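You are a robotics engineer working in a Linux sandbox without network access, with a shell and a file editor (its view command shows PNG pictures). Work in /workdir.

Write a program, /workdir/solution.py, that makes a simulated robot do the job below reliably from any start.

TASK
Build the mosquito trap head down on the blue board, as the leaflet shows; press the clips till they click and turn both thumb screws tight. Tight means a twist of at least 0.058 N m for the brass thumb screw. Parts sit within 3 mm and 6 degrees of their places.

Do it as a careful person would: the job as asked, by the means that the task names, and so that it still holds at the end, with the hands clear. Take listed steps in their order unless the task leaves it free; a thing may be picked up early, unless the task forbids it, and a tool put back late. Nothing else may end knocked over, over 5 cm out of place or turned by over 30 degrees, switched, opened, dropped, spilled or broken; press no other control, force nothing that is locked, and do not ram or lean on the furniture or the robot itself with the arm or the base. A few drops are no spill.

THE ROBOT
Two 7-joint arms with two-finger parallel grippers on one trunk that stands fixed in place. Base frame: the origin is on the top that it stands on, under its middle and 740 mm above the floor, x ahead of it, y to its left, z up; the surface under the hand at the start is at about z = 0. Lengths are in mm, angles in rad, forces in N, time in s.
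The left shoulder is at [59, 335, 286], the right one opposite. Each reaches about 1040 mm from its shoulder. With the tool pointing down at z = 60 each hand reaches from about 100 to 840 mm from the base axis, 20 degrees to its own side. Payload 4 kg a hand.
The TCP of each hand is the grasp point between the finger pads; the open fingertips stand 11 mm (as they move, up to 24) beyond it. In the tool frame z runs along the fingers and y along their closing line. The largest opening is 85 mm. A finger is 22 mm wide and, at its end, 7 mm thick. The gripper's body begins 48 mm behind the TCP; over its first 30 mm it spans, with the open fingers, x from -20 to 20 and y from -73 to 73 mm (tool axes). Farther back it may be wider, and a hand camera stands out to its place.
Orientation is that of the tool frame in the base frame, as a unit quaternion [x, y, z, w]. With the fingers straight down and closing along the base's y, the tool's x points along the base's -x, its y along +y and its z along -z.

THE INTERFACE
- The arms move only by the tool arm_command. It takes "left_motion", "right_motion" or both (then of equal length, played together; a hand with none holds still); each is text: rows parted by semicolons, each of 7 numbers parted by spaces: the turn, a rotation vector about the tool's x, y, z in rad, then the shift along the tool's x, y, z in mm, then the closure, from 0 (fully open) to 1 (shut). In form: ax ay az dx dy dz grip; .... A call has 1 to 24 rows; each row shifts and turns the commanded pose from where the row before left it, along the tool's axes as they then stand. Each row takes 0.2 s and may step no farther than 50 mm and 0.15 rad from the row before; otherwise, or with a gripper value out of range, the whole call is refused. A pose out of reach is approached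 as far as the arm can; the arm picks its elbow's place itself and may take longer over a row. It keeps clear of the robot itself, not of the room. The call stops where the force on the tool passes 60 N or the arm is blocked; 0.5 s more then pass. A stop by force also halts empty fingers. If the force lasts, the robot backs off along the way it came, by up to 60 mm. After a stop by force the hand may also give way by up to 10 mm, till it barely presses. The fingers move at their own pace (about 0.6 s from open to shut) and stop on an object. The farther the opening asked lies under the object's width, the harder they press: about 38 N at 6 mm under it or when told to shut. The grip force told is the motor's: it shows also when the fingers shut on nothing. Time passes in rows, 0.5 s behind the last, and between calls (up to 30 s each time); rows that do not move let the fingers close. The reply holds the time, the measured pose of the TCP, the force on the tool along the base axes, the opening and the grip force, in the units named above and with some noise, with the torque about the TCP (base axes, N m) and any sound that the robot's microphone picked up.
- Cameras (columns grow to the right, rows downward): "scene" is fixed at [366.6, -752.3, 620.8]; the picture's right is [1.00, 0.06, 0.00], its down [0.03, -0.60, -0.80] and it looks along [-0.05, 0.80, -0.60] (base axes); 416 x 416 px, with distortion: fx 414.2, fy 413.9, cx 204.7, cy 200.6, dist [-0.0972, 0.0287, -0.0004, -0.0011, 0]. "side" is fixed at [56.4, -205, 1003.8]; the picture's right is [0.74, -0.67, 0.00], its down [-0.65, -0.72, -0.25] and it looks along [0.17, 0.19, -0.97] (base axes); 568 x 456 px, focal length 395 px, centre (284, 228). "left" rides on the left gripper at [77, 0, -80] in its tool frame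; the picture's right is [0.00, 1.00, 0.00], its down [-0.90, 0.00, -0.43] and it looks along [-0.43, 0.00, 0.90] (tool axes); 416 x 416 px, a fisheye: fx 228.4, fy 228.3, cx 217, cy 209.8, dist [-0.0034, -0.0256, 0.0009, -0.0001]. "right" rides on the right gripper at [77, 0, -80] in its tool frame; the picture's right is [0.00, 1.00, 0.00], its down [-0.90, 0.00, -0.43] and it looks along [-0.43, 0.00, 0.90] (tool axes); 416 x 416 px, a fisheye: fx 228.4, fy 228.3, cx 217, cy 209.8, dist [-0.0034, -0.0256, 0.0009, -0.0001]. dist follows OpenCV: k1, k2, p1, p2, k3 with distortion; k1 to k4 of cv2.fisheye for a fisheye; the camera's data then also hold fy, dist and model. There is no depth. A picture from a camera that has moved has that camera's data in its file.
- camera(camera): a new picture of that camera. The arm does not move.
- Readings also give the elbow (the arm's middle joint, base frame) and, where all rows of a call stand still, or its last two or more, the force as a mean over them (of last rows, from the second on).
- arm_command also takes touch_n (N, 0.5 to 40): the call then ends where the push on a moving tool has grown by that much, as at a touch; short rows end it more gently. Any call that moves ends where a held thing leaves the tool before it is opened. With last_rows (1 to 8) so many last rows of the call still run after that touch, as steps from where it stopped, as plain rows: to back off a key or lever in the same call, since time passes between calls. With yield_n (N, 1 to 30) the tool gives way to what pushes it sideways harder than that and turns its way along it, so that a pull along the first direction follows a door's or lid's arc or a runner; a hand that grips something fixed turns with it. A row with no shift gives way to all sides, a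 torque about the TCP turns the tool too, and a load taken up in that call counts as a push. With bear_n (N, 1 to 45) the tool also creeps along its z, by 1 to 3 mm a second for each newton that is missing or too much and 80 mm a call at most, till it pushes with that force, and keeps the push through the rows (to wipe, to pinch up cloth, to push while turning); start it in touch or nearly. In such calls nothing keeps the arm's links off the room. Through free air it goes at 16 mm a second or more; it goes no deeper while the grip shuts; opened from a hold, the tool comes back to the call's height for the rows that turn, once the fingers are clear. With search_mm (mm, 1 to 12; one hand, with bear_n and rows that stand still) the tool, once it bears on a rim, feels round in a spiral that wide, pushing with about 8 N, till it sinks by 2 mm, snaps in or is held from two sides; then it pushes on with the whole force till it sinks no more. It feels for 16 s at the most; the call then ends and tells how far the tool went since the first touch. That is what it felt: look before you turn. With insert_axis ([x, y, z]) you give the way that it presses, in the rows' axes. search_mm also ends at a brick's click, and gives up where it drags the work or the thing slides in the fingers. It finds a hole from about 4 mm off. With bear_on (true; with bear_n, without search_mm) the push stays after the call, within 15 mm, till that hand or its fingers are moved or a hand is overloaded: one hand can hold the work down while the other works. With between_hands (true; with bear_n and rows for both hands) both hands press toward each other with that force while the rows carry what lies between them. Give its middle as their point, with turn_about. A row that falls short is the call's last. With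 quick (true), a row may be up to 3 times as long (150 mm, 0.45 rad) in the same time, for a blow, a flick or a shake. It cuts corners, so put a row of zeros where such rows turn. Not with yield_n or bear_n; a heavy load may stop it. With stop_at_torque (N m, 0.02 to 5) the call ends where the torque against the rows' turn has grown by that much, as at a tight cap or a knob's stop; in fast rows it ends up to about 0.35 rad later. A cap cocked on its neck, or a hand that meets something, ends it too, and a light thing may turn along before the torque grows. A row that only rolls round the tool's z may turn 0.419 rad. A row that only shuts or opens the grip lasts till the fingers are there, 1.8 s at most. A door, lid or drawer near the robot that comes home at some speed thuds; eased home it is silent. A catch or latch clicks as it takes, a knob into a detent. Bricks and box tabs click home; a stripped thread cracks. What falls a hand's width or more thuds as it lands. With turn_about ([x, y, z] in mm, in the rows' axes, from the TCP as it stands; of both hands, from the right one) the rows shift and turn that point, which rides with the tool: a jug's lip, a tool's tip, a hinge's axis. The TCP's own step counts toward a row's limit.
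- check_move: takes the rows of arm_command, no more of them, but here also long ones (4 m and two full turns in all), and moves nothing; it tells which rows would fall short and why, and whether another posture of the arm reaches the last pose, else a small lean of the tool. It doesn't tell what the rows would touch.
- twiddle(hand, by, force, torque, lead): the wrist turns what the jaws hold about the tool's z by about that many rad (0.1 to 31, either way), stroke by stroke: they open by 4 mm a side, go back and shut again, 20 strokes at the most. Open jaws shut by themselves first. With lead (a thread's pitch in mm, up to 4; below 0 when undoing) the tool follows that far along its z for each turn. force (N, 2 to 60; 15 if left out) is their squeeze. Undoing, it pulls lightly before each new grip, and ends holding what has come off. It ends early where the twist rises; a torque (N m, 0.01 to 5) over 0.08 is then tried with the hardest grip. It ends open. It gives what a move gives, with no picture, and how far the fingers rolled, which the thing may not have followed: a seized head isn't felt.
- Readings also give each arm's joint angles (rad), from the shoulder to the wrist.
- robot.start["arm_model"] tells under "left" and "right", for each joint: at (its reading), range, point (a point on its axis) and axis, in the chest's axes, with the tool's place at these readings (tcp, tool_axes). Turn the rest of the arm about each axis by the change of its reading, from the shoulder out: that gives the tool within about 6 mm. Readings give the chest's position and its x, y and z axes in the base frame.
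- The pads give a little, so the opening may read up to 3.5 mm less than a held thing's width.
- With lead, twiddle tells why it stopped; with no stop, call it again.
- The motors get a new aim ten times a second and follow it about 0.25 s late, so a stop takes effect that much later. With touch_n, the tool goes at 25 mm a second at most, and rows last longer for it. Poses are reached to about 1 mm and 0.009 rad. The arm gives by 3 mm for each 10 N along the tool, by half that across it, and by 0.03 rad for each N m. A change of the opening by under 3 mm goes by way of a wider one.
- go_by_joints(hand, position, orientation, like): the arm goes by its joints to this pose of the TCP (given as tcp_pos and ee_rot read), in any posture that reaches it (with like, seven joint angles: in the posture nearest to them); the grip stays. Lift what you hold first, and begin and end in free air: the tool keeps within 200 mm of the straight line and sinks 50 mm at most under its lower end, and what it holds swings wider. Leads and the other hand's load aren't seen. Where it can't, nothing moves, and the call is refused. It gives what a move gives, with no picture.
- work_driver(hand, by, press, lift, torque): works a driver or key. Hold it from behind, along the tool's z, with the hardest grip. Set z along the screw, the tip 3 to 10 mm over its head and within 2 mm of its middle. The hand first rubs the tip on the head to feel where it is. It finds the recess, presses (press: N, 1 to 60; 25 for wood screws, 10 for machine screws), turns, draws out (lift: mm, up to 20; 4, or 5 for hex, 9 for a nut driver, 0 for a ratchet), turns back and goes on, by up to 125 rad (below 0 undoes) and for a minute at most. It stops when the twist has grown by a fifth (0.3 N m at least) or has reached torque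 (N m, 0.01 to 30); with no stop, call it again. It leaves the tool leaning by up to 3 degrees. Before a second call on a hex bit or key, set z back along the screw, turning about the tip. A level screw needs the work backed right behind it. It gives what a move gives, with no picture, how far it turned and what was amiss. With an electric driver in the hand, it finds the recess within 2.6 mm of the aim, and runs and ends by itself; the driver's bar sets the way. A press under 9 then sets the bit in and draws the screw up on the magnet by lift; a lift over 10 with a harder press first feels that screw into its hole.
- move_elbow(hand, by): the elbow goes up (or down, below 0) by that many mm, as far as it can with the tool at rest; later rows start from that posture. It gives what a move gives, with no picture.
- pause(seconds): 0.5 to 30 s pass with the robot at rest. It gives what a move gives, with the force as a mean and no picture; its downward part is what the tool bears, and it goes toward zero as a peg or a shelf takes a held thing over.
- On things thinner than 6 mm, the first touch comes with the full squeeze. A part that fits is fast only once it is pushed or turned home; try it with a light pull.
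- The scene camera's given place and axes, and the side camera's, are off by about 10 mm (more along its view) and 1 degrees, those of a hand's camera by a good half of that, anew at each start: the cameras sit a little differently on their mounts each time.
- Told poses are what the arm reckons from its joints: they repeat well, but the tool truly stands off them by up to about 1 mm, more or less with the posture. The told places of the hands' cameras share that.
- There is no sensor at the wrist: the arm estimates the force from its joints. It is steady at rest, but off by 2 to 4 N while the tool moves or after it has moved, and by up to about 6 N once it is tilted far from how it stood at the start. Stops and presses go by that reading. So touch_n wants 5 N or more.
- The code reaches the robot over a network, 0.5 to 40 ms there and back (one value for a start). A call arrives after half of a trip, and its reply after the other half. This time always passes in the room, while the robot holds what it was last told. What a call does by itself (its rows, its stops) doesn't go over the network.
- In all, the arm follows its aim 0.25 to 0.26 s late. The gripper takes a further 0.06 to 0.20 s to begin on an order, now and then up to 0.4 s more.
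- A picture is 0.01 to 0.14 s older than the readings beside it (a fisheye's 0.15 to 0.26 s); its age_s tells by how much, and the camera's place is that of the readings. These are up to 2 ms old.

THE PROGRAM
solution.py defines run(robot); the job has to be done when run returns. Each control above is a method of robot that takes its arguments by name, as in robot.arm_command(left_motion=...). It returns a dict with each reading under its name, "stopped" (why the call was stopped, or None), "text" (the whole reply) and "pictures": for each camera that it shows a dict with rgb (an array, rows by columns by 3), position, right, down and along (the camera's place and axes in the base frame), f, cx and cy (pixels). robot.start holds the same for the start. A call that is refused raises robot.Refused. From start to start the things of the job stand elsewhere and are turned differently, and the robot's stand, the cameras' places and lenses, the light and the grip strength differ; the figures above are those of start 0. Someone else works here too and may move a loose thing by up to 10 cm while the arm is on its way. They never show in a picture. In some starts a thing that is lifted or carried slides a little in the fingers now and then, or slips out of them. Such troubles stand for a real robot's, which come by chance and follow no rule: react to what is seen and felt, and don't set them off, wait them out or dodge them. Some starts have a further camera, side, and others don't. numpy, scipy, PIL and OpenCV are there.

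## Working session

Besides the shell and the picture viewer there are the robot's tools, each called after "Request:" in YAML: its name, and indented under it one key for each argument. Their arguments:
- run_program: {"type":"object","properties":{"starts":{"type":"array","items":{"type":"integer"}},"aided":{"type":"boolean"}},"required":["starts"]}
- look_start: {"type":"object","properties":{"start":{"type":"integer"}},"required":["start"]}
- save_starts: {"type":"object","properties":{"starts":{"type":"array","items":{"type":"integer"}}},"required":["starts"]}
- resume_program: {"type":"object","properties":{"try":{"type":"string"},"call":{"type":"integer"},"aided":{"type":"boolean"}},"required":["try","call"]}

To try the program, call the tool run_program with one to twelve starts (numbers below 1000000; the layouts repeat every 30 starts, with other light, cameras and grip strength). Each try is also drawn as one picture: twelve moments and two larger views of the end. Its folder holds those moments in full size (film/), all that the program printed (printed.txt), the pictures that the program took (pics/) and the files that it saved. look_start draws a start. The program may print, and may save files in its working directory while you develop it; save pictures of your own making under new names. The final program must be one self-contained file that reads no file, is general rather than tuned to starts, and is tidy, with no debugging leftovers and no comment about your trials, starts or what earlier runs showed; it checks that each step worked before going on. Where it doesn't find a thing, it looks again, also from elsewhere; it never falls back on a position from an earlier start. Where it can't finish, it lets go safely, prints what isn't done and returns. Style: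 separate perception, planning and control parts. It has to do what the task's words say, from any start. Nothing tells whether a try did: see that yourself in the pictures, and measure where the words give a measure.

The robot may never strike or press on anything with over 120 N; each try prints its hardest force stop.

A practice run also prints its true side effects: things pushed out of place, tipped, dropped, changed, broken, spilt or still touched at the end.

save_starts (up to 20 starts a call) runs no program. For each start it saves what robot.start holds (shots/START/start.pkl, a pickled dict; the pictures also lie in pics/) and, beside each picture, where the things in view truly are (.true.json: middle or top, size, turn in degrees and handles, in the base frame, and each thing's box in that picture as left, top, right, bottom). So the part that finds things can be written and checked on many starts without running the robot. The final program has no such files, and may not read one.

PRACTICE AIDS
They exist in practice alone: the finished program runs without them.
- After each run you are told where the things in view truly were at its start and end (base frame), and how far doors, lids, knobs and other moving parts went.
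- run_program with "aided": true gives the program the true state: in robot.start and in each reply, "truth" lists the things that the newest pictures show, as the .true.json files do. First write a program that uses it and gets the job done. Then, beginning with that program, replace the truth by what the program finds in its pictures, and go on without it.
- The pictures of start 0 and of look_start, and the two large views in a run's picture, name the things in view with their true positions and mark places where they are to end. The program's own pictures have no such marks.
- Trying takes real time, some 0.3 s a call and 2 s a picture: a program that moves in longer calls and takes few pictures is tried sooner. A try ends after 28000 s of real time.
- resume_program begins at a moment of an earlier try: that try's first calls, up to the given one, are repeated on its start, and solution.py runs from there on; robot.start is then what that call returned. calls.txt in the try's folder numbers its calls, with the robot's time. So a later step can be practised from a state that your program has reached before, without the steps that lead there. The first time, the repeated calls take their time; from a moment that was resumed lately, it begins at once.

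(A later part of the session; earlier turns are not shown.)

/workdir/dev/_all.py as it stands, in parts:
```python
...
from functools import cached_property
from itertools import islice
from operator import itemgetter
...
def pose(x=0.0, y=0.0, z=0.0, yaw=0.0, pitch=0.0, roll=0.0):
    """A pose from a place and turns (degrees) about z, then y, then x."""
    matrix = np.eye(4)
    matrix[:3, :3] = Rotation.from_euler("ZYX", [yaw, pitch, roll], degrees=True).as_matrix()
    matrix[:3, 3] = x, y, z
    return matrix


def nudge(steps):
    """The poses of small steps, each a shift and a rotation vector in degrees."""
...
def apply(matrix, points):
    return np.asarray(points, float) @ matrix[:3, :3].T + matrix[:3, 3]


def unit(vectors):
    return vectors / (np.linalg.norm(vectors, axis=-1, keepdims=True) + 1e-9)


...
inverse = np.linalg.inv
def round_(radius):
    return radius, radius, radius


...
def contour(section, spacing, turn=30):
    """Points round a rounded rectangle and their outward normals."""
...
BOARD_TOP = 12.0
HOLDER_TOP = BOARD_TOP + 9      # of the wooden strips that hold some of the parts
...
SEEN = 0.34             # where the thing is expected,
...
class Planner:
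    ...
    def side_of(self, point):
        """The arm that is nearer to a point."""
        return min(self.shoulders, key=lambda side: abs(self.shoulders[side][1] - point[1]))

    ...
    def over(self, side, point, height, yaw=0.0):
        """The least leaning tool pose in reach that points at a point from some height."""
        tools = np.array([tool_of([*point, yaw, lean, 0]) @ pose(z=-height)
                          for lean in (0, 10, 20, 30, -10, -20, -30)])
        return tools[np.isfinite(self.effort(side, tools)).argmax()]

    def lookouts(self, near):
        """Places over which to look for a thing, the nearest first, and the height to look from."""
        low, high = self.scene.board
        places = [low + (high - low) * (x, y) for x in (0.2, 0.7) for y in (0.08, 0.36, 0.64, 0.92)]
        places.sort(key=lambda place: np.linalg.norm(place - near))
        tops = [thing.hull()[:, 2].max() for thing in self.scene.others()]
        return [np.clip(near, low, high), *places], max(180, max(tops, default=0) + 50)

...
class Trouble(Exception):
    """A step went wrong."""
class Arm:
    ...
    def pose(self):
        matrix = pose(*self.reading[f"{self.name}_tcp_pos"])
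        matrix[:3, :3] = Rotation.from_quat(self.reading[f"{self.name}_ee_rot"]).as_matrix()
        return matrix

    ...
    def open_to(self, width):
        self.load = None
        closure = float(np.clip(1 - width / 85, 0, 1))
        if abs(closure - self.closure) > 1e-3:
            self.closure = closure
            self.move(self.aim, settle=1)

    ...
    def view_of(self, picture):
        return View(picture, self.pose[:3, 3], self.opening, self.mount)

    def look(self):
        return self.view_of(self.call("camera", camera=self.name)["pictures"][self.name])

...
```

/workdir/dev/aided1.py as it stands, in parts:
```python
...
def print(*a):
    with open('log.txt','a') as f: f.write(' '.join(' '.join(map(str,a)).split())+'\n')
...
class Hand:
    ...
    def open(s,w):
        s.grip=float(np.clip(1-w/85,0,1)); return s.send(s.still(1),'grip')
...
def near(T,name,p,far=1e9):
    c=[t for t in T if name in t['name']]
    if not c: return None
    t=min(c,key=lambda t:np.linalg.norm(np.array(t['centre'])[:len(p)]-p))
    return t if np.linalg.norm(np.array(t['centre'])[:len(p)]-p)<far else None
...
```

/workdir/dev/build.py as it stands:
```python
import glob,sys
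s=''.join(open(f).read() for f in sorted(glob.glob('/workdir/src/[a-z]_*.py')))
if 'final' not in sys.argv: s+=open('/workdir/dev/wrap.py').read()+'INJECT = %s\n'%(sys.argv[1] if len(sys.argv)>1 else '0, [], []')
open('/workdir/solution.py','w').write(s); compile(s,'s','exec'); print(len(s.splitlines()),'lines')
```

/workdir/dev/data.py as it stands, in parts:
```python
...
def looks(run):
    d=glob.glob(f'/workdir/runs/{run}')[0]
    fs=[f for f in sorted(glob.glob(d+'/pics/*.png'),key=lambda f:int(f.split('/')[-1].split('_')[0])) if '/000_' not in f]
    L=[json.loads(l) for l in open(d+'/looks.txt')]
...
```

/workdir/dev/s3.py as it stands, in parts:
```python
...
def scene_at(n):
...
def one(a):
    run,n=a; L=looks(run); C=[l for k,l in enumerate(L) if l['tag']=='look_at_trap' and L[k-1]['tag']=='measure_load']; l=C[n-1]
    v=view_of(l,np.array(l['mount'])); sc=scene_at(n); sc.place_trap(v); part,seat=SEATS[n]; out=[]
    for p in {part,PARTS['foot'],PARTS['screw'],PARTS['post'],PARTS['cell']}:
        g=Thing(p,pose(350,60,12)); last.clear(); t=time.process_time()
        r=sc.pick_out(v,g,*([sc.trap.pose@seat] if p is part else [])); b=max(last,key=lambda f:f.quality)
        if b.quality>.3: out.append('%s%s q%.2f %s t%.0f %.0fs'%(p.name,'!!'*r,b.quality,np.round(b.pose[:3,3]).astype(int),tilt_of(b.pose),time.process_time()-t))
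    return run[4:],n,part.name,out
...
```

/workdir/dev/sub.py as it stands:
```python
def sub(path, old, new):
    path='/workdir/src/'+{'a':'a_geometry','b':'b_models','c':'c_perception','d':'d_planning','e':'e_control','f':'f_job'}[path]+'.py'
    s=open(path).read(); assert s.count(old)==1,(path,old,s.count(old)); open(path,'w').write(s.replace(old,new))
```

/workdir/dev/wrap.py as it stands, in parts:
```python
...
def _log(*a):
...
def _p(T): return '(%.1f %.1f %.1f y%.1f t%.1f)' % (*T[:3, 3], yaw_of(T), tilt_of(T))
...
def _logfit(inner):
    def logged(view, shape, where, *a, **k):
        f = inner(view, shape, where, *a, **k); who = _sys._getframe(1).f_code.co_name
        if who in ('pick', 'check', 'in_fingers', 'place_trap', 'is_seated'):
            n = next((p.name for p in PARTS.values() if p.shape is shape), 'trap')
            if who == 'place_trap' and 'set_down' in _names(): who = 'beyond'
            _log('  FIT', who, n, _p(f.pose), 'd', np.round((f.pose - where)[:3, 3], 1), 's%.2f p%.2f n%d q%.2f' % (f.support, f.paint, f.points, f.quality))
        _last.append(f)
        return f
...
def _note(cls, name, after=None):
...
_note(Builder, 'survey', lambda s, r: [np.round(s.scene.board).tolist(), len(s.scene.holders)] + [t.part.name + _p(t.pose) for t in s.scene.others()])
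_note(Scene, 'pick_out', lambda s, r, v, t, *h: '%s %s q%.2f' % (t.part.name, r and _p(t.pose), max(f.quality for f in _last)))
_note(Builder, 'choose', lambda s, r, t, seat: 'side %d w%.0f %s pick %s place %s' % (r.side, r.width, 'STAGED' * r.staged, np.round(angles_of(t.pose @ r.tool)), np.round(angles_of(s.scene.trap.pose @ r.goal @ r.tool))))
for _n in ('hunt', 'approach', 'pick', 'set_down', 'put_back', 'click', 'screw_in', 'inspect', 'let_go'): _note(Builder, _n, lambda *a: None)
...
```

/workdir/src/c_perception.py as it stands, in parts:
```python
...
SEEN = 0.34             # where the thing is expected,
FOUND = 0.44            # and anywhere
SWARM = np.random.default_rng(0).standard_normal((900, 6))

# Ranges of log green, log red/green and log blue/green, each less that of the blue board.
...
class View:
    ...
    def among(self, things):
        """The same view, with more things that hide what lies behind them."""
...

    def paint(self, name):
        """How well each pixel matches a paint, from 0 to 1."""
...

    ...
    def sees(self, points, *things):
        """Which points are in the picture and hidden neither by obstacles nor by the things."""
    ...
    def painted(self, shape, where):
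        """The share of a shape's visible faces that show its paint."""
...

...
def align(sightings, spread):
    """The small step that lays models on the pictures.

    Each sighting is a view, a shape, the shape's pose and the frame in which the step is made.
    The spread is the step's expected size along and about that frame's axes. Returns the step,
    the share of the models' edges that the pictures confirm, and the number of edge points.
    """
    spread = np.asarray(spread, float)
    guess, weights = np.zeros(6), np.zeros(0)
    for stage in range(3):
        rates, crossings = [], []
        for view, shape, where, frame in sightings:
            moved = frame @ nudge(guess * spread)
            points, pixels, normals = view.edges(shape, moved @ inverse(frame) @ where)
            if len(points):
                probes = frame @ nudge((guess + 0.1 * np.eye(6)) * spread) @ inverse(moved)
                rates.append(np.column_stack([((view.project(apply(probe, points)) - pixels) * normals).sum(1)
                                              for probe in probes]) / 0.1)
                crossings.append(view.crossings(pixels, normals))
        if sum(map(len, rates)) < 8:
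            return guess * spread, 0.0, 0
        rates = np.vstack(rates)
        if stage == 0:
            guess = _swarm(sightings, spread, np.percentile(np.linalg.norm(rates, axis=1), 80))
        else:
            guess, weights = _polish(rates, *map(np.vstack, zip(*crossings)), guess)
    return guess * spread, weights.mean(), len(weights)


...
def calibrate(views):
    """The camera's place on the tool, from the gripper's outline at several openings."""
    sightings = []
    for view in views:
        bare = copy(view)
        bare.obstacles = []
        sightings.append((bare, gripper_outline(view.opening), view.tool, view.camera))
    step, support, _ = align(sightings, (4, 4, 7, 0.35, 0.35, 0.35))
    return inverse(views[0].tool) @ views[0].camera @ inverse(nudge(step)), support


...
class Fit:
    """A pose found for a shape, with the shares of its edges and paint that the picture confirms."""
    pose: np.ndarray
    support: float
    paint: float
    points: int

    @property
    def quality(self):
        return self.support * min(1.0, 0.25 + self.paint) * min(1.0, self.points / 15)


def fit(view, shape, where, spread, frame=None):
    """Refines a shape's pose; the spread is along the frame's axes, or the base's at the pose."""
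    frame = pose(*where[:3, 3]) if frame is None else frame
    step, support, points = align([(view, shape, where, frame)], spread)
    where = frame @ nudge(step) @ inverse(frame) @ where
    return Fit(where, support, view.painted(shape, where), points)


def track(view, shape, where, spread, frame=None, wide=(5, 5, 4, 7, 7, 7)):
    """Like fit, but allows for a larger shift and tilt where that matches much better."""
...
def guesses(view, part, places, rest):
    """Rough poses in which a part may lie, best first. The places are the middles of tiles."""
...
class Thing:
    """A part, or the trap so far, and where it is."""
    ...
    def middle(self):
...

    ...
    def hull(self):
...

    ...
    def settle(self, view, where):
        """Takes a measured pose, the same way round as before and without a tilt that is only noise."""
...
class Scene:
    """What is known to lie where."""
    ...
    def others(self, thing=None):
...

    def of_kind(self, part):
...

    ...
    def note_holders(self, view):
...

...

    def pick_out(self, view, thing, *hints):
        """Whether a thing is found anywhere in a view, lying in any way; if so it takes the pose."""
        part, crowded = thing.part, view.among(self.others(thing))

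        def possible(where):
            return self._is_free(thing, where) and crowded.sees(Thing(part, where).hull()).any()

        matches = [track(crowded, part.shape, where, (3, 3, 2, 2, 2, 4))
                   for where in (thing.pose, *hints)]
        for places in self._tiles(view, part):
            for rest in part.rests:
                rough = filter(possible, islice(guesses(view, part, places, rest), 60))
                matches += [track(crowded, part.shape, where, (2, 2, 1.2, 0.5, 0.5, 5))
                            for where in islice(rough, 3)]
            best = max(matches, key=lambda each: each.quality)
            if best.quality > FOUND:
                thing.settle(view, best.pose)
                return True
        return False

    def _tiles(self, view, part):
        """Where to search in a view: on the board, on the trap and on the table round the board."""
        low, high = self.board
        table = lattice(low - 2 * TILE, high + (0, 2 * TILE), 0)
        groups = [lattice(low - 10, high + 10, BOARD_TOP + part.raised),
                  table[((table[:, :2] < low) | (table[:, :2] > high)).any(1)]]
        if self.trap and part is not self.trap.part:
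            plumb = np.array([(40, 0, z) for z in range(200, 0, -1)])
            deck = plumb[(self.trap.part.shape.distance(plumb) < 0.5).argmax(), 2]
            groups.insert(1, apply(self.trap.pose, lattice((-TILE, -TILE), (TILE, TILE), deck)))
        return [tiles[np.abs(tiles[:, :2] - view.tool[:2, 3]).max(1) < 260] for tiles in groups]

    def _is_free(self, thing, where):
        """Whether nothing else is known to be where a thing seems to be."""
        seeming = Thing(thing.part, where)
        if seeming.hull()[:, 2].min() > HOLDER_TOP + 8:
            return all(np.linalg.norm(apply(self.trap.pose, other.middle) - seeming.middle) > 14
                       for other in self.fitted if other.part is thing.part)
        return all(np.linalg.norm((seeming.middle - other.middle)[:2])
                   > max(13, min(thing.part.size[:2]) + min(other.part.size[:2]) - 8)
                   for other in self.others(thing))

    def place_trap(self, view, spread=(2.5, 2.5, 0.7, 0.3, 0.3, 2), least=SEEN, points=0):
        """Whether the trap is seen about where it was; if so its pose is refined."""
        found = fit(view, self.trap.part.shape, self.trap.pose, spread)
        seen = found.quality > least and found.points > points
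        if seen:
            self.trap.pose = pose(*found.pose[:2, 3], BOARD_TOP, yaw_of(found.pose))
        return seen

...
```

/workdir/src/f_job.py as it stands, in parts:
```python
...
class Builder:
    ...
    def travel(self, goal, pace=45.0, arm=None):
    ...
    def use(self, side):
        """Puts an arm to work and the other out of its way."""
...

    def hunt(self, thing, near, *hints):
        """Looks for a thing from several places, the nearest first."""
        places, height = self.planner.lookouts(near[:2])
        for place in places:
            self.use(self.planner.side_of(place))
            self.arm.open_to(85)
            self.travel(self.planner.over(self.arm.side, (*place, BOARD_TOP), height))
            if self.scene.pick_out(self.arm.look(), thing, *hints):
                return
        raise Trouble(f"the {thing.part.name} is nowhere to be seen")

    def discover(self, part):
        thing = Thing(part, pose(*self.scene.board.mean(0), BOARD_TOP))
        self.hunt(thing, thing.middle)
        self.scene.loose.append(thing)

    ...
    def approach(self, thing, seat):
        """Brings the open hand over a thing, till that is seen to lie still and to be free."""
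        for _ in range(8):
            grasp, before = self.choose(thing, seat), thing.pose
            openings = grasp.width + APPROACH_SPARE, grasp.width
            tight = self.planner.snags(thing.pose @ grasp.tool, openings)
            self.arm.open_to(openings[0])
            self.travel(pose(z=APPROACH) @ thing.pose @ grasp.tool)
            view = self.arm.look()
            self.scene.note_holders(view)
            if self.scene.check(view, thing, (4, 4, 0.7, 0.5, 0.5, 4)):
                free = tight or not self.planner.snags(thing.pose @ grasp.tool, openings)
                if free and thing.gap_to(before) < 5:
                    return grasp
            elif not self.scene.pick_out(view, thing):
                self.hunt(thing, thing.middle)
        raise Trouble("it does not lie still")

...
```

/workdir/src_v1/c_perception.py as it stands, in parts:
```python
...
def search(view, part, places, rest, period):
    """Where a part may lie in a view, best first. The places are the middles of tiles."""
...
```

```bash
cd /workdir/dev && python - <<'EOF'
from sub import sub
s=open('/workdir/src/c_perception.py').read()
a=s.index('    def pick_out('); b=s.index('    def _tiles(')
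s=s[:a]+'''    def search(self, views, thing, hints):
        """Whether a thing is found; if so it takes the pose. Views are drawn till there is no doubt."""
        best = None
        for view in views:
            self.note_holders(view)
            for found in self._matches(view, thing, (thing.pose, *hints)):
                if found.sureness > (best[0].sureness if best else FOUND):
                    best = found, view
            if best and best[0].sureness > CERTAIN:
                break
        if best:
            thing.settle(best[1], best[0].pose)
        return bool(best)

    def _matches(self, view, thing, hints):
        """Fits of a thing in a view: near the hinted poses, and lying in any way where it is free."""
        part, crowded = thing.part, view.among(self.others(thing))

        def shown(where):
            return crowded.sees(apply(pose(z=3) @ where, part.shape.hull)).mean()

        def possible(where):
            return self._is_free(thing, where) and shown(where) > 0.6

        for where in hints:
            if shown(where) > 0.3:
                yield track(crowded, part.shape, where, (3, 3, 2, 2, 2, 4))
        for places, rest in product(self._tiles(view, part), part.rests):
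            for where in islice(filter(possible, islice(guesses(view, part, places, rest), 60)), 3):
                found = track(crowded, part.shape, where, (2, 2, 1.2, 0.5, 0.5, 5))
                if possible(found.pose):
                    yield found

'''+s[b:]
open('/workdir/src/c_perception.py','w').write(s)
sub('a','import islice','import islice, product')
sub('c','''FOUND = 0.44            # and anywhere
''','''FOUND = 0.44            # and anywhere
CERTAIN = 0.6           # at this a search for a better match ends
''')
sub('c','''        return self.support * min(1.0, 0.25 + self.paint) * min(1.0, self.points / 15)
''','''        return self.support * min(1.0, 0.25 + self.paint) * min(1.0, self.points / 15)

    @property
    def sureness(self):
        """Like the quality, but stricter about the paint."""
        return self.quality * min(1.0, 0.15 + self.paint)
''')
s=open('/workdir/src/f_job.py').read()
a=s.index('    def hunt('); b=s.index('    def discover(')
s=s[:a]+'''    def look_around(self, near):
        """Views from several places, the nearest first; the arm goes there as each is asked for."""
        places, height = self.planner.lookouts(near[:2])
        for place in places:
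            self.use(self.planner.side_of(place))
            self.travel(self.planner.over(self.arm.side, (*place, BOARD_TOP), height))
            self.arm.open_to(85)
            yield self.arm.look()

    def hunt(self, thing, near, *hints):
        if not self.scene.search(self.look_around(near), thing, hints):
            raise Trouble(f"the {thing.part.name} is nowhere to be seen")

'''+s[b:]
open('/workdir/src/f_job.py','w').write(s)
sub('f','''            elif not self.scene.pick_out(view, thing):
''','''            else:
''')
s=open('wrap.py').read()
a=s.index("_note(Scene, 'pick_out'"); b=s.index("_note(Builder, 'choose'")
s=s[:a]+'''_matches = Scene._matches
def _logmatches(self, view, thing, hints):
    t0 = _time.process_time(); R = list(_matches(self, view, thing, hints))
    _log('-- pick_out', thing.part.name, *['%s %.2f;' % (_p(f.pose), f.sureness) for f in sorted(R, key=lambda f: -f.sureness)[:2] if f.sureness > .25], '%.0fs' % (_time.process_time() - t0))
    return R
Scene._matches = _logmatches
'''+s[b:]
open('wrap.py','w').write(s)
s=open('s3.py').read()
s=s.replace("r=sc.pick_out(v,g,*([sc.trap.pose@seat] if p is part else [])); b=max(last,key=lambda f:f.quality)","b=max(sc._matches(v,g,[sc.trap.pose@seat] if p is part else []),key=lambda f:f.sureness,default=Fit(g.pose,0,0,0)); r=int(b.sureness>CERTAIN)").replace("b.quality","b.sureness").replace('>.3:','>.4:')
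open('s3.py','w').write(s)
EOF
cat > s6.py <<'EOF'
from s3 import *
import collections
def one(run):
    L=looks(run); V=[view_of(l,np.array(l['mount'])) for l in L if l['tag']=='survey']; sc=scene_at(0); out=[]
    for t in sc.loose+[sc.trap]:
        v=V[int(t.middle[1]<0)].among(sc.others(t)); f=track(v,t.part.shape,t.pose,(3,3,2,1,1,4)); out.append((t.part.name,f.sureness,f.quality))
    return out
D=collections.defaultdict(list)
for r in Pool(2).map(one,['026_start%d'%s for s in range(2,14)]):
    for n,s,q in r: D[n].append((s,q))
for n in D: print(n,np.percentile(np.array(D[n])[:,0],[0,10,50,90]),np.percentile(np.array(D[n])[:,1],[0,10,50,90]))
EOF
OMP_NUM_THREADS=1 python s6.py; OMP_NUM_THREADS=1 timeout 450 python s3.py 7 10
```

```text
cell [0.41 0.43 0.49 0.54] [0.54 0.55 0.62 0.67]
disc [0.72 0.73 0.77 0.81] [0.72 0.73 0.77 0.81]
dome [0.67 0.7  0.73 0.78] [0.67 0.7  0.73 0.78]
post [0.5  0.52 0.7  0.89] [0.69 0.72 0.79 0.89]
housing [0.81 0.81 0.88 0.9 ] [0.81 0.81 0.88 0.9 ]
fan [0.5  0.52 0.58 0.63] [0.5  0.52 0.58 0.63]
cover [0.79 0.85 0.86 0.88] [0.79 0.85 0.86 0.88]
screw [0.33 0.41 0.51 0.64] [0.43 0.53 0.59 0.66]
cage [0.61 0.65 0.74 0.79] [0.61 0.7  0.74 0.79]
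plate [0.74 0.75 0.79 0.81] [0.74 0.75 0.79 0.81]
foot [0.37 0.64 0.84 0.88] [0.63 0.73 0.84 0.88]
head [0.79 0.82 0.85 0.86] [0.79 0.82 0.85 0.86]
start7 1 disc ['post q0.57 [ 564 -115   17] t125 6s']
start7 2 dome ['screw q0.40 [501 -39  20] t90 1s', 'post q0.56 [ 565 -117   16] t125 6s']
start7 3 post ['post q0.53 [ 551 -103   24] t122 7s']
start7 4 post ['post q0.52 [293 -28  25] t8 7s', 'foot q0.48 [ 237 -319   12] t0 2s']
start7 5 housing ['post q0.50 [547 -46  25] t115 6s']
start7 6 fan ['post q0.51 [ 249 -101   89] t90 6s']
start7 7 cover ['foot q0.48 [292 -93  80] t0 3s', 'post q0.51 [ 286 -108   88] t96 6s']
start7 8 screw ['post q0.55 [534 -13   6] t5 6s']
start7 9 screw ['post q0.54 [543  13  20] t90 6s']
start7 10 cage ['foot q0.41 [ 259 -204   20] t90 2s', 'post q0.53 [313 -93 120] t77 6s']
start7 11 plate ['post q0.54 [505 -12  11] t67 6s']
start7 12 foot ['post q0.54 [243 -74 180] t83 6s', 'foot q0.59 [ 259 -204   20] t90 1s']
start7 13 foot ['post q0.56 [243 -78 181] t83 5s', 'foot q0.50 [ 260 -204   20] t90 2s']
start7 14 foot ['post q0.57 [243 -79 179] t83 6s', 'foot q0.52 [ 259 -205   18] t88 2s']
start7 15 foot ['post q0.56 [243 -78 181] t83 6s', 'foot!! q0.85 [ 385 -298   12] t0 2s']
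start10 1 disc ['screw q0.43 [451 -70  21] t3 1s', 'post q0.59 [244 -68  47] t84 7s']
start10 2 dome ['foot!! q0.66 [ 302 -319   11] t0 2s', 'post q0.58 [551 -38  26] t102 6s']
start10 3 post ['post q0.52 [ 547 -109   27] t119 7s', 'foot q0.41 [243 -55  20] t90 2s', 'screw q0.48 [461 -70  14] t0 1s']
start10 4 post ['post q0.55 [298 -28  31] t19 6s']
start10 5 housing ['screw q0.43 [461 -69  23] t3 1s', 'post q0.54 [551  12  17] t102 6s']
start10 6 fan ['screw q0.43 [461 -69  16] t0 1s', 'post q0.56 [250 -91  87] t90 7s']
start10 7 cover ['foot q0.46 [305 -96  81] t0 3s', 'post q0.50 [ 546 -101   20] t100 7s', 'cover q0.44 [301 -78  94] t1 7s']
start10 8 screw ['post q0.48 [537  -4  -1] t16 6s', 'foot q0.49 [ 256 -205   20] t90 2s']
start10 9 screw ['post q0.53 [501 -70  22] t88 6s', 'foot q0.45 [ 256 -205   20] t90 2s', 'screw q0.48 [504 -40   8] t90 2s']
start10 10 cage ['foot q0.40 [ 301 -205   19] t90 2s', 'post q0.49 [550  10   8] t90 6s']
start10 11 plate ['post q0.56 [499 -16  23] t91 6s']
start10 12 foot ['post q0.48 [244 -85 179] t88 6s']
start10 13 foot ['post q0.50 [494 -48  18] t77 6s', 'foot q0.55 [ 255 -205   19] t87 2s']
start10 14 foot ['post q0.57 [494 -48  18] t78 6s']
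start10 15 foot ['post q0.56 [244 -80 180] t89 5s', 'foot q0.57 [ 255 -205   20] t90 2s']
```

```bash
cd /workdir/dev && python - <<'EOF'
from sub import sub
sub('c','''    The spread is the step's expected size along and about that frame's axes. Returns the step,
    the share of the models' edges that the pictures confirm, and the number of edge points.
    """
    spread = np.asarray(spread, float)
    guess, weights = np.zeros(6), np.zeros(0)
    for stage in range(3):
        rates, crossings = [], []
''','''    The spread is the step's expected size along and about that frame's axes. Returns the step,
    and for each of the models' edge points its normal and how well the picture confirms it.
    """
    spread, guess = np.asarray(spread, float), np.zeros(6)
    for stage in range(3):
        rates, crossings, all_normals = [], [], []
''')
sub('c','''                crossings.append(view.crossings(pixels, normals))
        if sum(map(len, rates)) < 8:
            return guess * spread, 0.0, 0
''','''                crossings.append(view.crossings(pixels, normals))
                all_normals.append(normals)
        if sum(map(len, rates)) < 8:
            return guess * spread, np.eye(2), np.zeros(2)
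''')
sub('c','''    return guess * spread, weights.mean(), len(weights)
''','''    return guess * spread, np.vstack(all_normals), weights
''')
sub('c','''    step, support, _ = align(sightings, (4, 4, 7, 0.35, 0.35, 0.35))
    return inverse(views[0].tool) @ views[0].camera @ inverse(nudge(step)), support
''','''    step, _, weights = align(sightings, (4, 4, 7, 0.35, 0.35, 0.35))
    return inverse(views[0].tool) @ views[0].camera @ inverse(nudge(step)), weights.mean()
''')
sub('c','''    """A pose found for a shape, with the shares of its edges and paint that the picture confirms."""
    pose: np.ndarray
    support: float
    paint: float
    points: int

    @property
    def quality(self):
        return self.support * min(1.0, 0.25 + self.paint) * min(1.0, self.points / 15)

    @property
    def sureness(self):
        """Like the quality, but stricter about the paint."""
        return self.quality * min(1.0, 0.15 + self.paint)
''','''    """A pose found for a shape, and how well the picture bears it out (0 to 1)."""
    pose: np.ndarray
    quality: float          # by its edges and its paint
    sureness: float         # the same, with the edges of the least confirmed direction only
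    points: int             # the number of edge points in sight
''')
sub('c','''    step, support, points = align([(view, shape, where, frame)], spread)
    where = frame @ nudge(step) @ inverse(frame) @ where
    return Fit(where, support, view.painted(shape, where), points)
''','''    step, normals, weights = align([(view, shape, where, frame)], spread)
    where = frame @ nudge(step) @ inverse(frame) @ where
    shares = (normals @ contour(round_(1), np.inf, 15)[1].T) ** 4
    weakest = (weights @ shares / (shares.sum(0) + 0.5)).min()
    trust = min(1.0, 0.25 + view.painted(shape, where)) * min(1.0, len(weights) / 15)
    return Fit(where, trust * weights.mean(), trust * weakest, len(weights))
''')
s=open('/workdir/src/c_perception.py').read()
a=s.index('    def _is_free('); b=s.index('    def place_trap(')
s=s[:a]+'''    def _is_free(self, view, thing, where):
        """Whether nothing else is known to be where a thing seems to be."""
        part, seeming = thing.part, Thing(thing.part, where)
        sight = unit(seeming.middle - view.camera[:3, 3])
        twins = [other.middle for other in self.of_kind(part) if other is not thing]
        twins += [apply(self.trap.pose, other.middle) for other in self.fitted if other.part is part]
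        if any(np.linalg.norm(np.cross(twin - seeming.middle, sight)) < 12 for twin in twins):
            return False
        return seeming.hull()[:, 2].min() > HOLDER_TOP + 8 or all(
            np.linalg.norm((seeming.middle - other.middle)[:2])
            > max(13, min(part.size[:2]) + min(other.part.size[:2]) - 8) for other in self.others(thing))

'''+s[b:]
s=s.replace('self._is_free(thing,','self._is_free(view, thing,')
open('/workdir/src/c_perception.py','w').write(s)
s=open('wrap.py').read()
s=s.replace("'s%.2f p%.2f n%d q%.2f' % (f.support, f.paint, f.points, f.quality)","'s%.2f p0 n%d q%.2f' % (f.sureness, f.points, f.quality)")
open('wrap.py','w').write(s)
s=open('s3.py').read(); open('s3.py','w').write(s.replace('>.4:','>.33:'))
EOF
OMP_NUM_THREADS=1 python s6.py; OMP_NUM_THREADS=1 timeout 450 python s3.py 7 10
```

```text
cell [0.48 0.49 0.56 0.59] [0.54 0.55 0.62 0.67]
disc [0.7  0.71 0.75 0.78] [0.72 0.73 0.77 0.81]
dome [0.58 0.58 0.64 0.68] [0.67 0.7  0.73 0.78]
post [0.65 0.7  0.76 0.83] [0.69 0.72 0.79 0.89]
housing [0.78 0.79 0.86 0.89] [0.81 0.81 0.88 0.9 ]
fan [0.47 0.49 0.53 0.57] [0.5  0.52 0.58 0.63]
cover [0.76 0.79 0.81 0.83] [0.79 0.85 0.86 0.88]
screw [0.36 0.45 0.51 0.57] [0.43 0.53 0.59 0.66]
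cage [0.56 0.59 0.68 0.75] [0.61 0.7  0.74 0.79]
plate [0.61 0.64 0.69 0.73] [0.74 0.75 0.79 0.81]
foot [0.55 0.65 0.77 0.82] [0.63 0.73 0.84 0.88]
head [0.75 0.78 0.8  0.83] [0.79 0.82 0.85 0.86]
start7 2 dome ['post q0.34 [545 -41  19] t90 5s']
start7 3 post ['post q0.36 [547 -41  24] t113 5s']
start7 4 post ['post q0.36 [554 -40   6] t90 5s']
start7 5 housing ['post q0.42 [549   5  20] t90 5s', 'housing q0.36 [530 -19   2] t0 6s']
start7 7 cover ['foot q0.39 [292 -93  80] t0 2s', 'cover q0.38 [302 -79  94] t2 6s']
start7 10 cage ['foot q0.36 [ 259 -204   20] t90 1s', 'post q0.35 [313 -93 120] t77 5s']
start7 12 foot ['post q0.34 [ 555 -178    7] t90 5s', 'foot q0.49 [ 259 -204   20] t90 1s']
start7 13 foot ['post q0.34 [322 -55 173] t11 5s', 'foot q0.35 [ 260 -204   20] t90 1s']
start7 14 foot ['foot q0.41 [ 259 -205   18] t88 2s']
start7 15 foot ['foot!! q0.74 [ 385 -298   12] t0 1s']
start10 2 dome ['post q0.36 [551 -38  26] t102 4s']
start10 3 post ['foot q0.37 [243 -55  20] t90 2s']
start10 5 housing ['housing q0.34 [530 -17   2] t1 6s']
start10 6 fan ['foot q0.47 [ 255 -124   89] t94 2s', 'post q0.36 [553 -38   7] t90 5s']
start10 7 cover ['cover q0.46 [301 -78  94] t1 6s']
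start10 8 screw ['post q0.37 [541  38  19] t90 5s', 'foot q0.41 [ 301 -205   20] t90 2s', 'screw q0.33 [508 -91  20] t90 1s']
start10 9 screw ['foot q0.37 [ 256 -205   20] t90 2s']
start10 13 foot ['foot q0.46 [ 255 -205   19] t87 2s']
start10 14 foot ['foot q0.35 [ 299 -192   23] t99 2s']
start10 15 foot ['foot q0.44 [ 255 -205   20] t90 2s']
```

```bash
cd /workdir/dev && python - <<'EOF'
from sub import sub
sub('c','CERTAIN = 0.6           # at this a search for a better match ends','CERTAIN = 0.52          # the sureness at which a search for a better match ends')
sub('c','(best[0].sureness if best else FOUND)','(best[0].sureness if best else SEEN)')
EOF
python build.py
```

```text
1723 lines
```

Request:
run_program:
  starts: [2,5,9,3]

```text
start 2: the program ran to its end; ended at 700 s after 474 calls; force stops 0; side effects: none; picture: runs/027_start2/film.png
truly, at the start (base frame, mm): small square fan middle [360.0, 312.0, 20.0], turned -90.0 degrees; funnel cover middle [280.0, -238.0, 42.0], turned -90.0 degrees; lithium cell middle [248.0, 152.0, 21.0], turned -90.0 degrees; round led disc middle [330.0, 169.0, 22.0], turned -90.0 degrees; purple light dome middle [470.0, 42.0, 25.0], turned -90.0 degrees; side post middle [265.0, 232.0, 30.0], turned -90.0 degrees; side post middle [265.0, 277.0, 30.0], turned -90.0 degrees; fan housing middle [445.0, 212.0, 31.0], turned -90.0 degrees; brass thumb screw middle [475.0, -18.0, 31.0], turned -90.0 degrees; brass thumb screw middle [475.0, -68.0, 31.0], turned -90.0 degrees; grey catch cage middle [435.0, -178.0, 41.0], turned -90.0 degrees; studded bottom plate middle [435.0, -321.0, 22.0], turned -90.0 degrees; rubber foot middle [238.0, -333.0, 19.0], turned -90.0 degrees; rubber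 foot middle [272.0, -369.0, 19.0], turned -90.0 degrees; rubber foot middle [306.0, -333.0, 19.0], turned -90.0 degrees; rubber foot middle [340.0, -369.0, 19.0], turned -90.0 degrees
truly, at the end (base frame, mm): small square fan middle [300.0, -79.0, 89.0], turned -90.0 degrees; funnel cover middle [300.0, -79.0, 125.0], turned -90.0 degrees; lithium cell middle [300.0, -78.0, 25.0], turned -89.0 degrees; round led disc middle [300.0, -78.0, 46.0], turned -90.0 degrees; purple light dome middle [300.0, -78.0, 52.0], turned -90.0 degrees; side post middle [300.0, -124.0, 59.0], turned -90.0 degrees; side post middle [300.0, -32.0, 59.0], turned -91.0 degrees; fan housing middle [300.0, -78.0, 88.0], turned -90.0 degrees; brass thumb screw middle [341.0, -38.0, 117.0], turned -107.0 degrees; brass thumb screw middle [259.0, -119.0, 117.0], turned -102.0 degrees; grey catch cage middle [300.0, -79.0, 139.0], turned -91.0 degrees; studded bottom plate middle [300.0, -79.0, 173.0], turned -90.0 degrees; rubber foot middle [262.0, -115.0, 178.0], turned -80.0 degrees; rubber foot middle [263.0, -41.0, 178.0], turned -96.0 degrees; rubber foot middle [336.0, -116.0, 178.0], turned -90.0 degrees; rubber foot middle [337.0, -42.0, 178.0], turned -97.0 degrees
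The trap is built.

start 5: the program ran to its end; ended at 726 s after 500 calls; force stops 0; side effects: none; picture: runs/027_start5/film.png
truly, at the start (base frame, mm): small square fan middle [360.0, 312.0, 20.0], turned -90.0 degrees; funnel cover middle [280.0, -238.0, 42.0], turned -90.0 degrees; lithium cell middle [248.0, 152.0, 21.0], turned -90.0 degrees; round led disc middle [330.0, 169.0, 22.0], turned -90.0 degrees; purple light dome middle [470.0, 42.0, 25.0], turned -90.0 degrees; side post middle [265.0, 232.0, 30.0], turned -90.0 degrees; side post middle [265.0, 277.0, 30.0], turned -90.0 degrees; fan housing middle [445.0, 212.0, 31.0], turned -90.0 degrees; brass thumb screw middle [475.0, -18.0, 31.0], turned -90.0 degrees; brass thumb screw middle [475.0, -68.0, 31.0], turned -90.0 degrees; grey catch cage middle [435.0, -178.0, 41.0], turned -90.0 degrees; studded bottom plate middle [435.0, -321.0, 22.0], turned -90.0 degrees; rubber foot middle [238.0, -333.0, 19.0], turned -90.0 degrees; rubber foot middle [272.0, -369.0, 19.0], turned -90.0 degrees; rubber foot middle [306.0, -333.0, 19.0], turned -90.0 degrees; rubber foot middle [340.0, -369.0, 19.0], turned -90.0 degrees
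truly, at the end (base frame, mm): small square fan middle [300.0, -78.0, 89.0], turned -89.0 degrees; funnel cover middle [301.0, -77.0, 125.0], turned -90.0 degrees; lithium cell middle [300.0, -77.0, 26.0], turned -90.0 degrees; round led disc middle [300.0, -77.0, 46.0], turned -96.0 degrees; purple light dome middle [300.0, -77.0, 52.0], turned -90.0 degrees; side post middle [300.0, -123.0, 59.0], turned -89.0 degrees; fan housing middle [300.0, -77.0, 88.0], turned -90.0 degrees; brass thumb screw middle [341.0, -36.0, 117.0], turned -96.0 degrees; brass thumb screw middle [259.0, -119.0, 117.0], turned -87.0 degrees; grey catch cage middle [301.0, -77.0, 139.0], turned -90.0 degrees; studded bottom plate middle [301.0, -77.0, 173.0], turned -90.0 degrees; rubber foot middle [263.0, -114.0, 178.0], turned -88.0 degrees; rubber foot middle [264.0, -40.0, 178.0], turned -90.0 degrees; rubber foot middle [337.0, -114.0, 178.0], turned -90.0 degrees; rubber foot middle [338.0, -40.0, 178.0], turned -91.0 degrees; lamp head middle [300.0, -77.0, 32.0], turned -90.0 degrees
The trap is built.

start 9: the program ran to its end; ended at 704 s after 478 calls; force stops 0; side effects: none; picture: runs/027_start9/film.png
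truly, at the start (base frame, mm): small square fan middle [360.0, 312.0, 20.0], turned -90.0 degrees; funnel cover middle [280.0, -238.0, 42.0], turned -90.0 degrees; lithium cell middle [248.0, 152.0, 21.0], turned -90.0 degrees; round led disc middle [330.0, 169.0, 22.0], turned -90.0 degrees; purple light dome middle [470.0, 42.0, 25.0], turned -90.0 degrees; side post middle [265.0, 232.0, 30.0], turned -90.0 degrees; side post middle [265.0, 277.0, 30.0], turned -90.0 degrees; fan housing middle [445.0, 212.0, 31.0], turned -90.0 degrees; brass thumb screw middle [475.0, -18.0, 31.0], turned -90.0 degrees; brass thumb screw middle [475.0, -68.0, 31.0], turned -90.0 degrees; grey catch cage middle [435.0, -178.0, 41.0], turned -90.0 degrees; studded bottom plate middle [435.0, -321.0, 22.0], turned -90.0 degrees; rubber foot middle [238.0, -333.0, 19.0], turned -90.0 degrees; rubber foot middle [272.0, -369.0, 19.0], turned -90.0 degrees; rubber foot middle [306.0, -333.0, 19.0], turned -90.0 degrees; rubber foot middle [340.0, -369.0, 19.0], turned -90.0 degrees
truly, at the end (base frame, mm): small square fan middle [301.0, -77.0, 89.0], turned -90.0 degrees; funnel cover middle [301.0, -78.0, 125.0], turned -90.0 degrees; round led disc middle [300.0, -78.0, 46.0], turned -90.0 degrees; purple light dome middle [300.0, -78.0, 52.0], turned -90.0 degrees; side post middle [301.0, -124.0, 59.0], turned -90.0 degrees; fan housing middle [300.0, -78.0, 88.0], turned -90.0 degrees; brass thumb screw middle [341.0, -36.0, 117.0], turned -106.0 degrees; brass thumb screw middle [260.0, -119.0, 117.0], turned -97.0 degrees; grey catch cage middle [301.0, -78.0, 139.0], turned -90.0 degrees; studded bottom plate middle [301.0, -78.0, 173.0], turned -90.0 degrees; rubber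 foot middle [263.0, -114.0, 178.0], turned -89.0 degrees; rubber foot middle [264.0, -40.0, 178.0], turned -100.0 degrees; rubber foot middle [337.0, -115.0, 178.0], turned -90.0 degrees; rubber foot middle [338.0, -41.0, 178.0], turned -89.0 degrees; lamp head middle [300.0, -78.0, 32.0], turned -89.0 degrees; blue work board middle [360.0, -3.0, 13.0], turned -90.0 degrees
The trap is built.

start 3: the program ran to its end; ended at 706 s after 477 calls; force stops 0; side effects: none; picture: runs/027_start3/film.png
truly, at the start (base frame, mm): small square fan middle [360.0, 312.0, 20.0], turned -90.0 degrees; funnel cover middle [280.0, -238.0, 42.0], turned -90.0 degrees; lithium cell middle [248.0, 152.0, 21.0], turned -90.0 degrees; round led disc middle [330.0, 169.0, 22.0], turned -90.0 degrees; purple light dome middle [470.0, 42.0, 25.0], turned -90.0 degrees; side post middle [265.0, 232.0, 30.0], turned -90.0 degrees; side post middle [265.0, 277.0, 30.0], turned -90.0 degrees; fan housing middle [445.0, 212.0, 31.0], turned -90.0 degrees; brass thumb screw middle [475.0, -18.0, 31.0], turned -90.0 degrees; brass thumb screw middle [475.0, -68.0, 31.0], turned -90.0 degrees; grey catch cage middle [435.0, -178.0, 41.0], turned -90.0 degrees; studded bottom plate middle [435.0, -321.0, 22.0], turned -90.0 degrees; rubber foot middle [238.0, -333.0, 19.0], turned -90.0 degrees; rubber foot middle [272.0, -369.0, 19.0], turned -90.0 degrees; rubber foot middle [306.0, -333.0, 19.0], turned -90.0 degrees; rubber foot middle [340.0, -369.0, 19.0], turned -90.0 degrees
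truly, at the end (base frame, mm): small square fan middle [299.0, -79.0, 89.0], turned -89.0 degrees; funnel cover middle [300.0, -78.0, 125.0], turned -89.0 degrees; lithium cell middle [300.0, -78.0, 26.0], turned -89.0 degrees; round led disc middle [300.0, -78.0, 46.0], turned -89.0 degrees; purple light dome middle [300.0, -78.0, 52.0], turned -90.0 degrees; side post middle [301.0, -124.0, 59.0], turned -89.0 degrees; side post middle [299.0, -32.0, 59.0], turned -89.0 degrees; fan housing middle [300.0, -78.0, 88.0], turned -89.0 degrees; brass thumb screw middle [340.0, -36.0, 117.0], turned -100.0 degrees; brass thumb screw middle [259.0, -119.0, 117.0], turned -103.0 degrees; grey catch cage middle [300.0, -78.0, 139.0], turned -89.0 degrees; studded bottom plate middle [300.0, -78.0, 173.0], turned -90.0 degrees; rubber foot middle [263.0, -115.0, 178.0], turned -89.0 degrees; rubber foot middle [262.0, -41.0, 178.0], turned -90.0 degrees; rubber foot middle [337.0, -115.0, 178.0], turned -90.0 degrees; rubber foot middle [336.0, -41.0, 178.0], turned -88.0 degrees
The trap is built.
```

```bash
cd /workdir/dev && cp -r ../src ../src_v2 && python sm.py 27; grep -h "== install" ../runs/027_start2/log.txt | awk '{print $3,$5}' | xargs; grep -h "move_elbow" ../runs/027_start2/log.txt | cut -c1-60 | head -8
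```

```text
===== 027_start2
===== 027_start3
  cage | FIT in_fingers cage (301.0 -77.5 130.5 y0.9 t4.4) d [ 2.5 -0.3 1.2] n213 q0.44
  plate | FIT in_fingers plate (298.0 -77.8 176.0 y1.3 t1.0) d [-0.1 -0.3 -2.8] n151 q0.69
===== 027_start5
  post | #158 LOOK set_down
  screw | #258 LOOK set_down
  screw | #262 LOOK set_down
  screw | #266 LOOK set_down
  cage | FIT check cage (448.0 -163.5 11.9 y0.2 t0.2) d [13.7 14.5 -0.5] n248 q0.72
  cage | FIT check cage (455.6 -155.9 11.9 y0.2 t0.2) d [ 7.6 7.6 -0.1] n271 q0.71
===== 027_start9
cell 25 disc 26 dome 27 post 27 post 28 housing 29 fan 29 cover 30 screw 31 screw 32 cage 32 plate 33 foot 34 foot 35 foot 36 foot 37
#2 2.6 l survey move_elbow (405.0 222.2 220.2 | -0 -0 0) e [
#12 10.8 r survey move_elbow (405.0 -238.2 220.0 | 0 -0 0) e
```

```bash
cd /workdir/dev && awk '/^#149 /,/^#161 /' ../runs/027_start5/log.txt | sed 's/ e \[[^]]*\]//; s/ el .*[0-9]//' | cut -c1-130; awk '/^#249 /,/^#272 /' ../runs/027_start5/log.txt | sed 's/ e \[[^]]*\]//; s/ el .*[0-9]//' | cut -c1-130
```

```text
#149 183.3 l pick (269.1 276.3 60.6 | 0 15 -0) F [-0.1 1. 1.2] w 30.4
#150 LOOK pick
FIT pick post (264.9 276.9 12.7 y-0.1 t0.3) d [-0.4 0.9 -0.1] s0.61 p0 n140 q0.62
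#151 184.5 l pick (269.3 276.4 60.9 | 0 15 -0) F [0.1 1. 2.5] w 14.0
#152 185.7 l pick (269.2 276.2 81.1 | 0 15 -0) F [-1.8 0. -1.1] w 14.0
#153 190.2 l travel (302.5 -31.7 104.7 | 0 15 -0) F [-1.4 1.2 1.1] w 14.0
#154 LOOK set_down
FIT in_fingers post (298.1 -30.1 56.7 y1.5 t2.5) d [-0.3 1.7 -0.2] s0.48 p0 n116 q0.53
FIT beyond trap (300.3 -77.9 11.9 y0.0 t0.1) d [ 0.2 -0.1 -0.1] s0.68 p0 n332 q0.74
#155 191.2 l set_down (304.1 -32.0 101.6 | -2 14 -3) F [-0.6 1. 0.8] w 14.0
#156 192.5 l set_down (304.1 -32.3 99.8 | -2 14 -2) F [0.3 0.8 0.9] w 14.0 (left']
#157 193.6 l set_down (303.9 -31.2 104.4 | -2 14 -3) F [0.6 0.6 0.5] w 14.0
#158 LOOK set_down
FIT in_fingers post (300.6 -33.7 56.1 y-1.2 t3.3) d [-0.1 -0.3 -0.5] s0.52 p0 n121 q0.56
FIT beyond trap (300.1 -77.7 11.9 y-0.0 t0.1) d [-0.2 0.2 -0.1] s0.68 p0 n331 q0.73
#159 194.7 l set_down (303.4 -30.7 101.7 | -0 14 1) F [-0.6 0.9 0.4] w 14.0
#160 196.6 l set_down (303.5 -31.1 91.7 | -0 14 0) F [-0.2 0.1 0.9] w 14.0
#161 197.5 l let_go (303.2 -30.2 91.7 | -0 14 1) F [-0.8 2.1 0.5] w 28.1
#249 302.0 r pick (475.4 -68.5 59.1 | -0 -0 -0) F [ 1.5 -1.5 1.8] w 30.8
#250 LOOK pick
FIT pick screw (477.0 -68.0 12.2 y0.1 t0.0) d [ 1.4 -0.2 -0. ] s0.31 p0 n58 q0.38
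#251 303.2 r pick (475.5 -68.6 59.2 | -0 -0 -0) F [1.3 0.4 1. ] w 14.0
#252 304.4 r pick (475.8 -68.5 79.9 | -0 -0 -0) F [ 0.7 -0.6 -1.4] w 14.0
#253 308.3 r travel (256.1 -118.1 166.6 | -0 -0 0) F [ 2.6 -1.5 0.2] w 13.7
#254 LOOK set_down
FIT in_fingers screw (257.6 -117.5 119.1 y-0.3 t0.9) d [-0.2 0.5 -0.5] s0.47 p0 n44 q0.53
FIT beyond trap (299.7 -77.1 12.3 y0.1 t0.2) d [ 0.9 -0.1 0.3] s0.64 p0 n190 q0.72
#255 309.4 r set_down (256.1 -117.9 161.4 | 0 -1 -1) F [ 0.8 -0.9 1.8] w 13.7
#256 311.3 r set_down (256.9 -118.9 154.9 | 0 -1 -1) F [ 1.3 -1.5 4. ] w 13.7 (righ']
#257 312.6 r set_down (256.3 -117.5 166.6 | 0 -1 -1) F [ 0.4 -1.2 -1.3] w 13.7
#258 LOOK set_down
FIT in_fingers screw (258.3 -117.7 119.1 y0.1 t0.1) d [-0.3 0.3 -0.6] s0.51 p0 n45 q0.53
FIT beyond trap (299.0 -77.3 12.1 y0.0 t0.5) d [-0.7 -0.2 0.1] s0.65 p0 n192 q0.73
#259 313.7 r set_down (255.9 -116.6 161.5 | 0 -1 -1) F [ 0.1 -1. 2. ] w 13.7
#260 315.5 r set_down (255.8 -116.7 154.7 | 0 -1 -1) F [ 0.8 -1.6 2.7] w 13.7 (righ']
#261 316.8 r set_down (256.2 -118.4 166.7 | -0 -1 -1) F [ 0. 0.2 -1.7] w 13.7
#262 LOOK set_down
FIT in_fingers screw (258.3 -118.7 119.3 y-0.4 t0.4) d [-0.2 0.2 -0.5] s0.49 p0 n42 q0.53
FIT beyond trap (299.0 -77.4 12.1 y0.3 t0.5) d [ 0. -0. 0.1] s0.66 p0 n191 q0.73
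#263 317.9 r set_down (256.7 -119.7 161.7 | 0 -1 -1) F [ 1.4 -0.6 0.8] w 13.7
#264 319.8 r set_down (256.8 -119.7 154.9 | 0 -1 -1) F [ 1.2 -1.1 2.2] w 13.7 (righ']
#265 321.1 r set_down (256.3 -119.0 166.1 | 0 -1 -0) F [ 1. -0.8 -0.7] w 13.7
#266 LOOK set_down
FIT in_fingers screw (258.2 -118.9 118.7 y0.2 t0.2) d [-0.3 0.2 -0.5] s0.49 p0 n45 q0.53
FIT beyond trap (298.8 -77.6 12.1 y-0.2 t0.5) d [-0.2 -0.2 0.1] s0.66 p0 n193 q0.74
#267 322.2 r set_down (256.9 -118.5 161.2 | -0 -1 0) F [1.3 0.1 0.2] w 13.7
#268 324.1 r set_down (257.7 -118.9 151.4 | -0 -1 -0) F [ 3.3 -1.6 0.2] w 13.7
#269 325.2 r let_go (256.3 -118.2 151.5 | -0 -1 -0) F [0.9 0.4 0.6] w 28.5
#270 326.3 r let_go (256.6 -118.5 187.3 | -0 -1 0) F [ 0. -3.2 -0.9] w 28.5
#271 327.9 r travel (257.9 -118.3 172.3 | 0 -0 0) F [ 1.5 -1.5 0.3] w 28.5
#272 329.6 r screw_in (257.4 -118.2 152.2 | 0 -0 0) F [ 1.4 -0.6 1.5] w 28.5
```

```bash
cd /workdir/dev && for d in ../runs/026_start* ../runs/027_start*; do echo "$(basename $d | cut -c1-3,10-) $(grep -o 'screw([^)]*)' $d/log.txt | cut -d' ' -f1,3 | sed 's/screw(//' | xargs) | $(grep -E 'FIT (approach|check) screw' $d/log.txt | awk '{print $4,$6}' | tr -d '(' | xargs) | $(grep -E 'FIT pick screw' $d/log.txt | awk '{print $4,$6,$NF}' | tr -d '('| xargs)"; done
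```

```text
02610 473.6 14.3 471.5 14.3 | 474.2 14.0 474.1 13.8 | 475.1 13.9 q0.40 475.4 13.8 q0.44
02611 474.0 14.3 473.8 14.1 | 475.4 13.9 474.9 13.9 | 475.4 13.9 q0.42 476.0 13.9 q0.47
02612 473.8 14.2 473.4 14.1 | 474.1 13.8 474.5 13.8 | 475.0 13.7 q0.46 475.0 13.8 q0.51
02613 475.4 14.5 475.5 14.8 | 475.9 14.1 475.6 14.6 | 476.1 14.0 q0.39 475.9 14.5 q0.39
0262 472.0 14.2 470.5 14.3 | 473.8 14.0 474.3 14.2 | 475.0 14.0 q0.43 475.3 14.3 q0.46
0263 473.9 14.2 473.7 14.3 | 475.0 14.0 475.0 14.0 | 476.2 13.9 q0.43 475.1 13.8 q0.44
0264 475.7 14.2 468.6 14.0 | 475.4 13.9 475.4 14.0 475.4 13.6 | 475.8 14.0 q0.34 476.4 13.6 q0.44
0265 472.9 14.7 473.5 14.6 |  | 
0266 473.8 14.0 474.1 14.3 | 474.8 13.9 475.0 14.0 | 475.8 13.8 q0.44 475.9 14.0 q0.43
0267 473.2 14.2 472.8 14.9 | 474.6 14.0 474.1 14.7 | 475.3 13.9 q0.41 474.9 14.7 q0.50
0268 468.0 14.5 475.8 14.3 | 475.1 14.3 475.5 14.0 475.2 14.1 | 475.8 13.8 q0.39 475.5 14.0 q0.45
0269 475.2 14.4 474.7 14.2 | 475.6 14.1 475.4 13.9 | 476.3 14.1 q0.36 476.3 13.9 q0.46
0272 472.1 14.3 471.8 14.1 | 473.9 14.2 474.1 14.0 | 475.5 14.2 q0.39 475.4 14.1 q0.44
0273 475.1 12.4 471.1 15.3 | 476.0 12.4 474.3 15.0 | 477.0 12.2 q0.42 475.5 14.9 q0.45
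0275 475.1 12.3 473.9 14.2 | 475.6 12.2 474.5 14.1 | 477.0 12.2 q0.38 475.3 14.1 q0.43
0279 475.1 13.9 476.3 12.5 | 476.0 13.5 477.0 12.2 | 477.0 13.5 q0.41 477.4 12.2 q0.43
```

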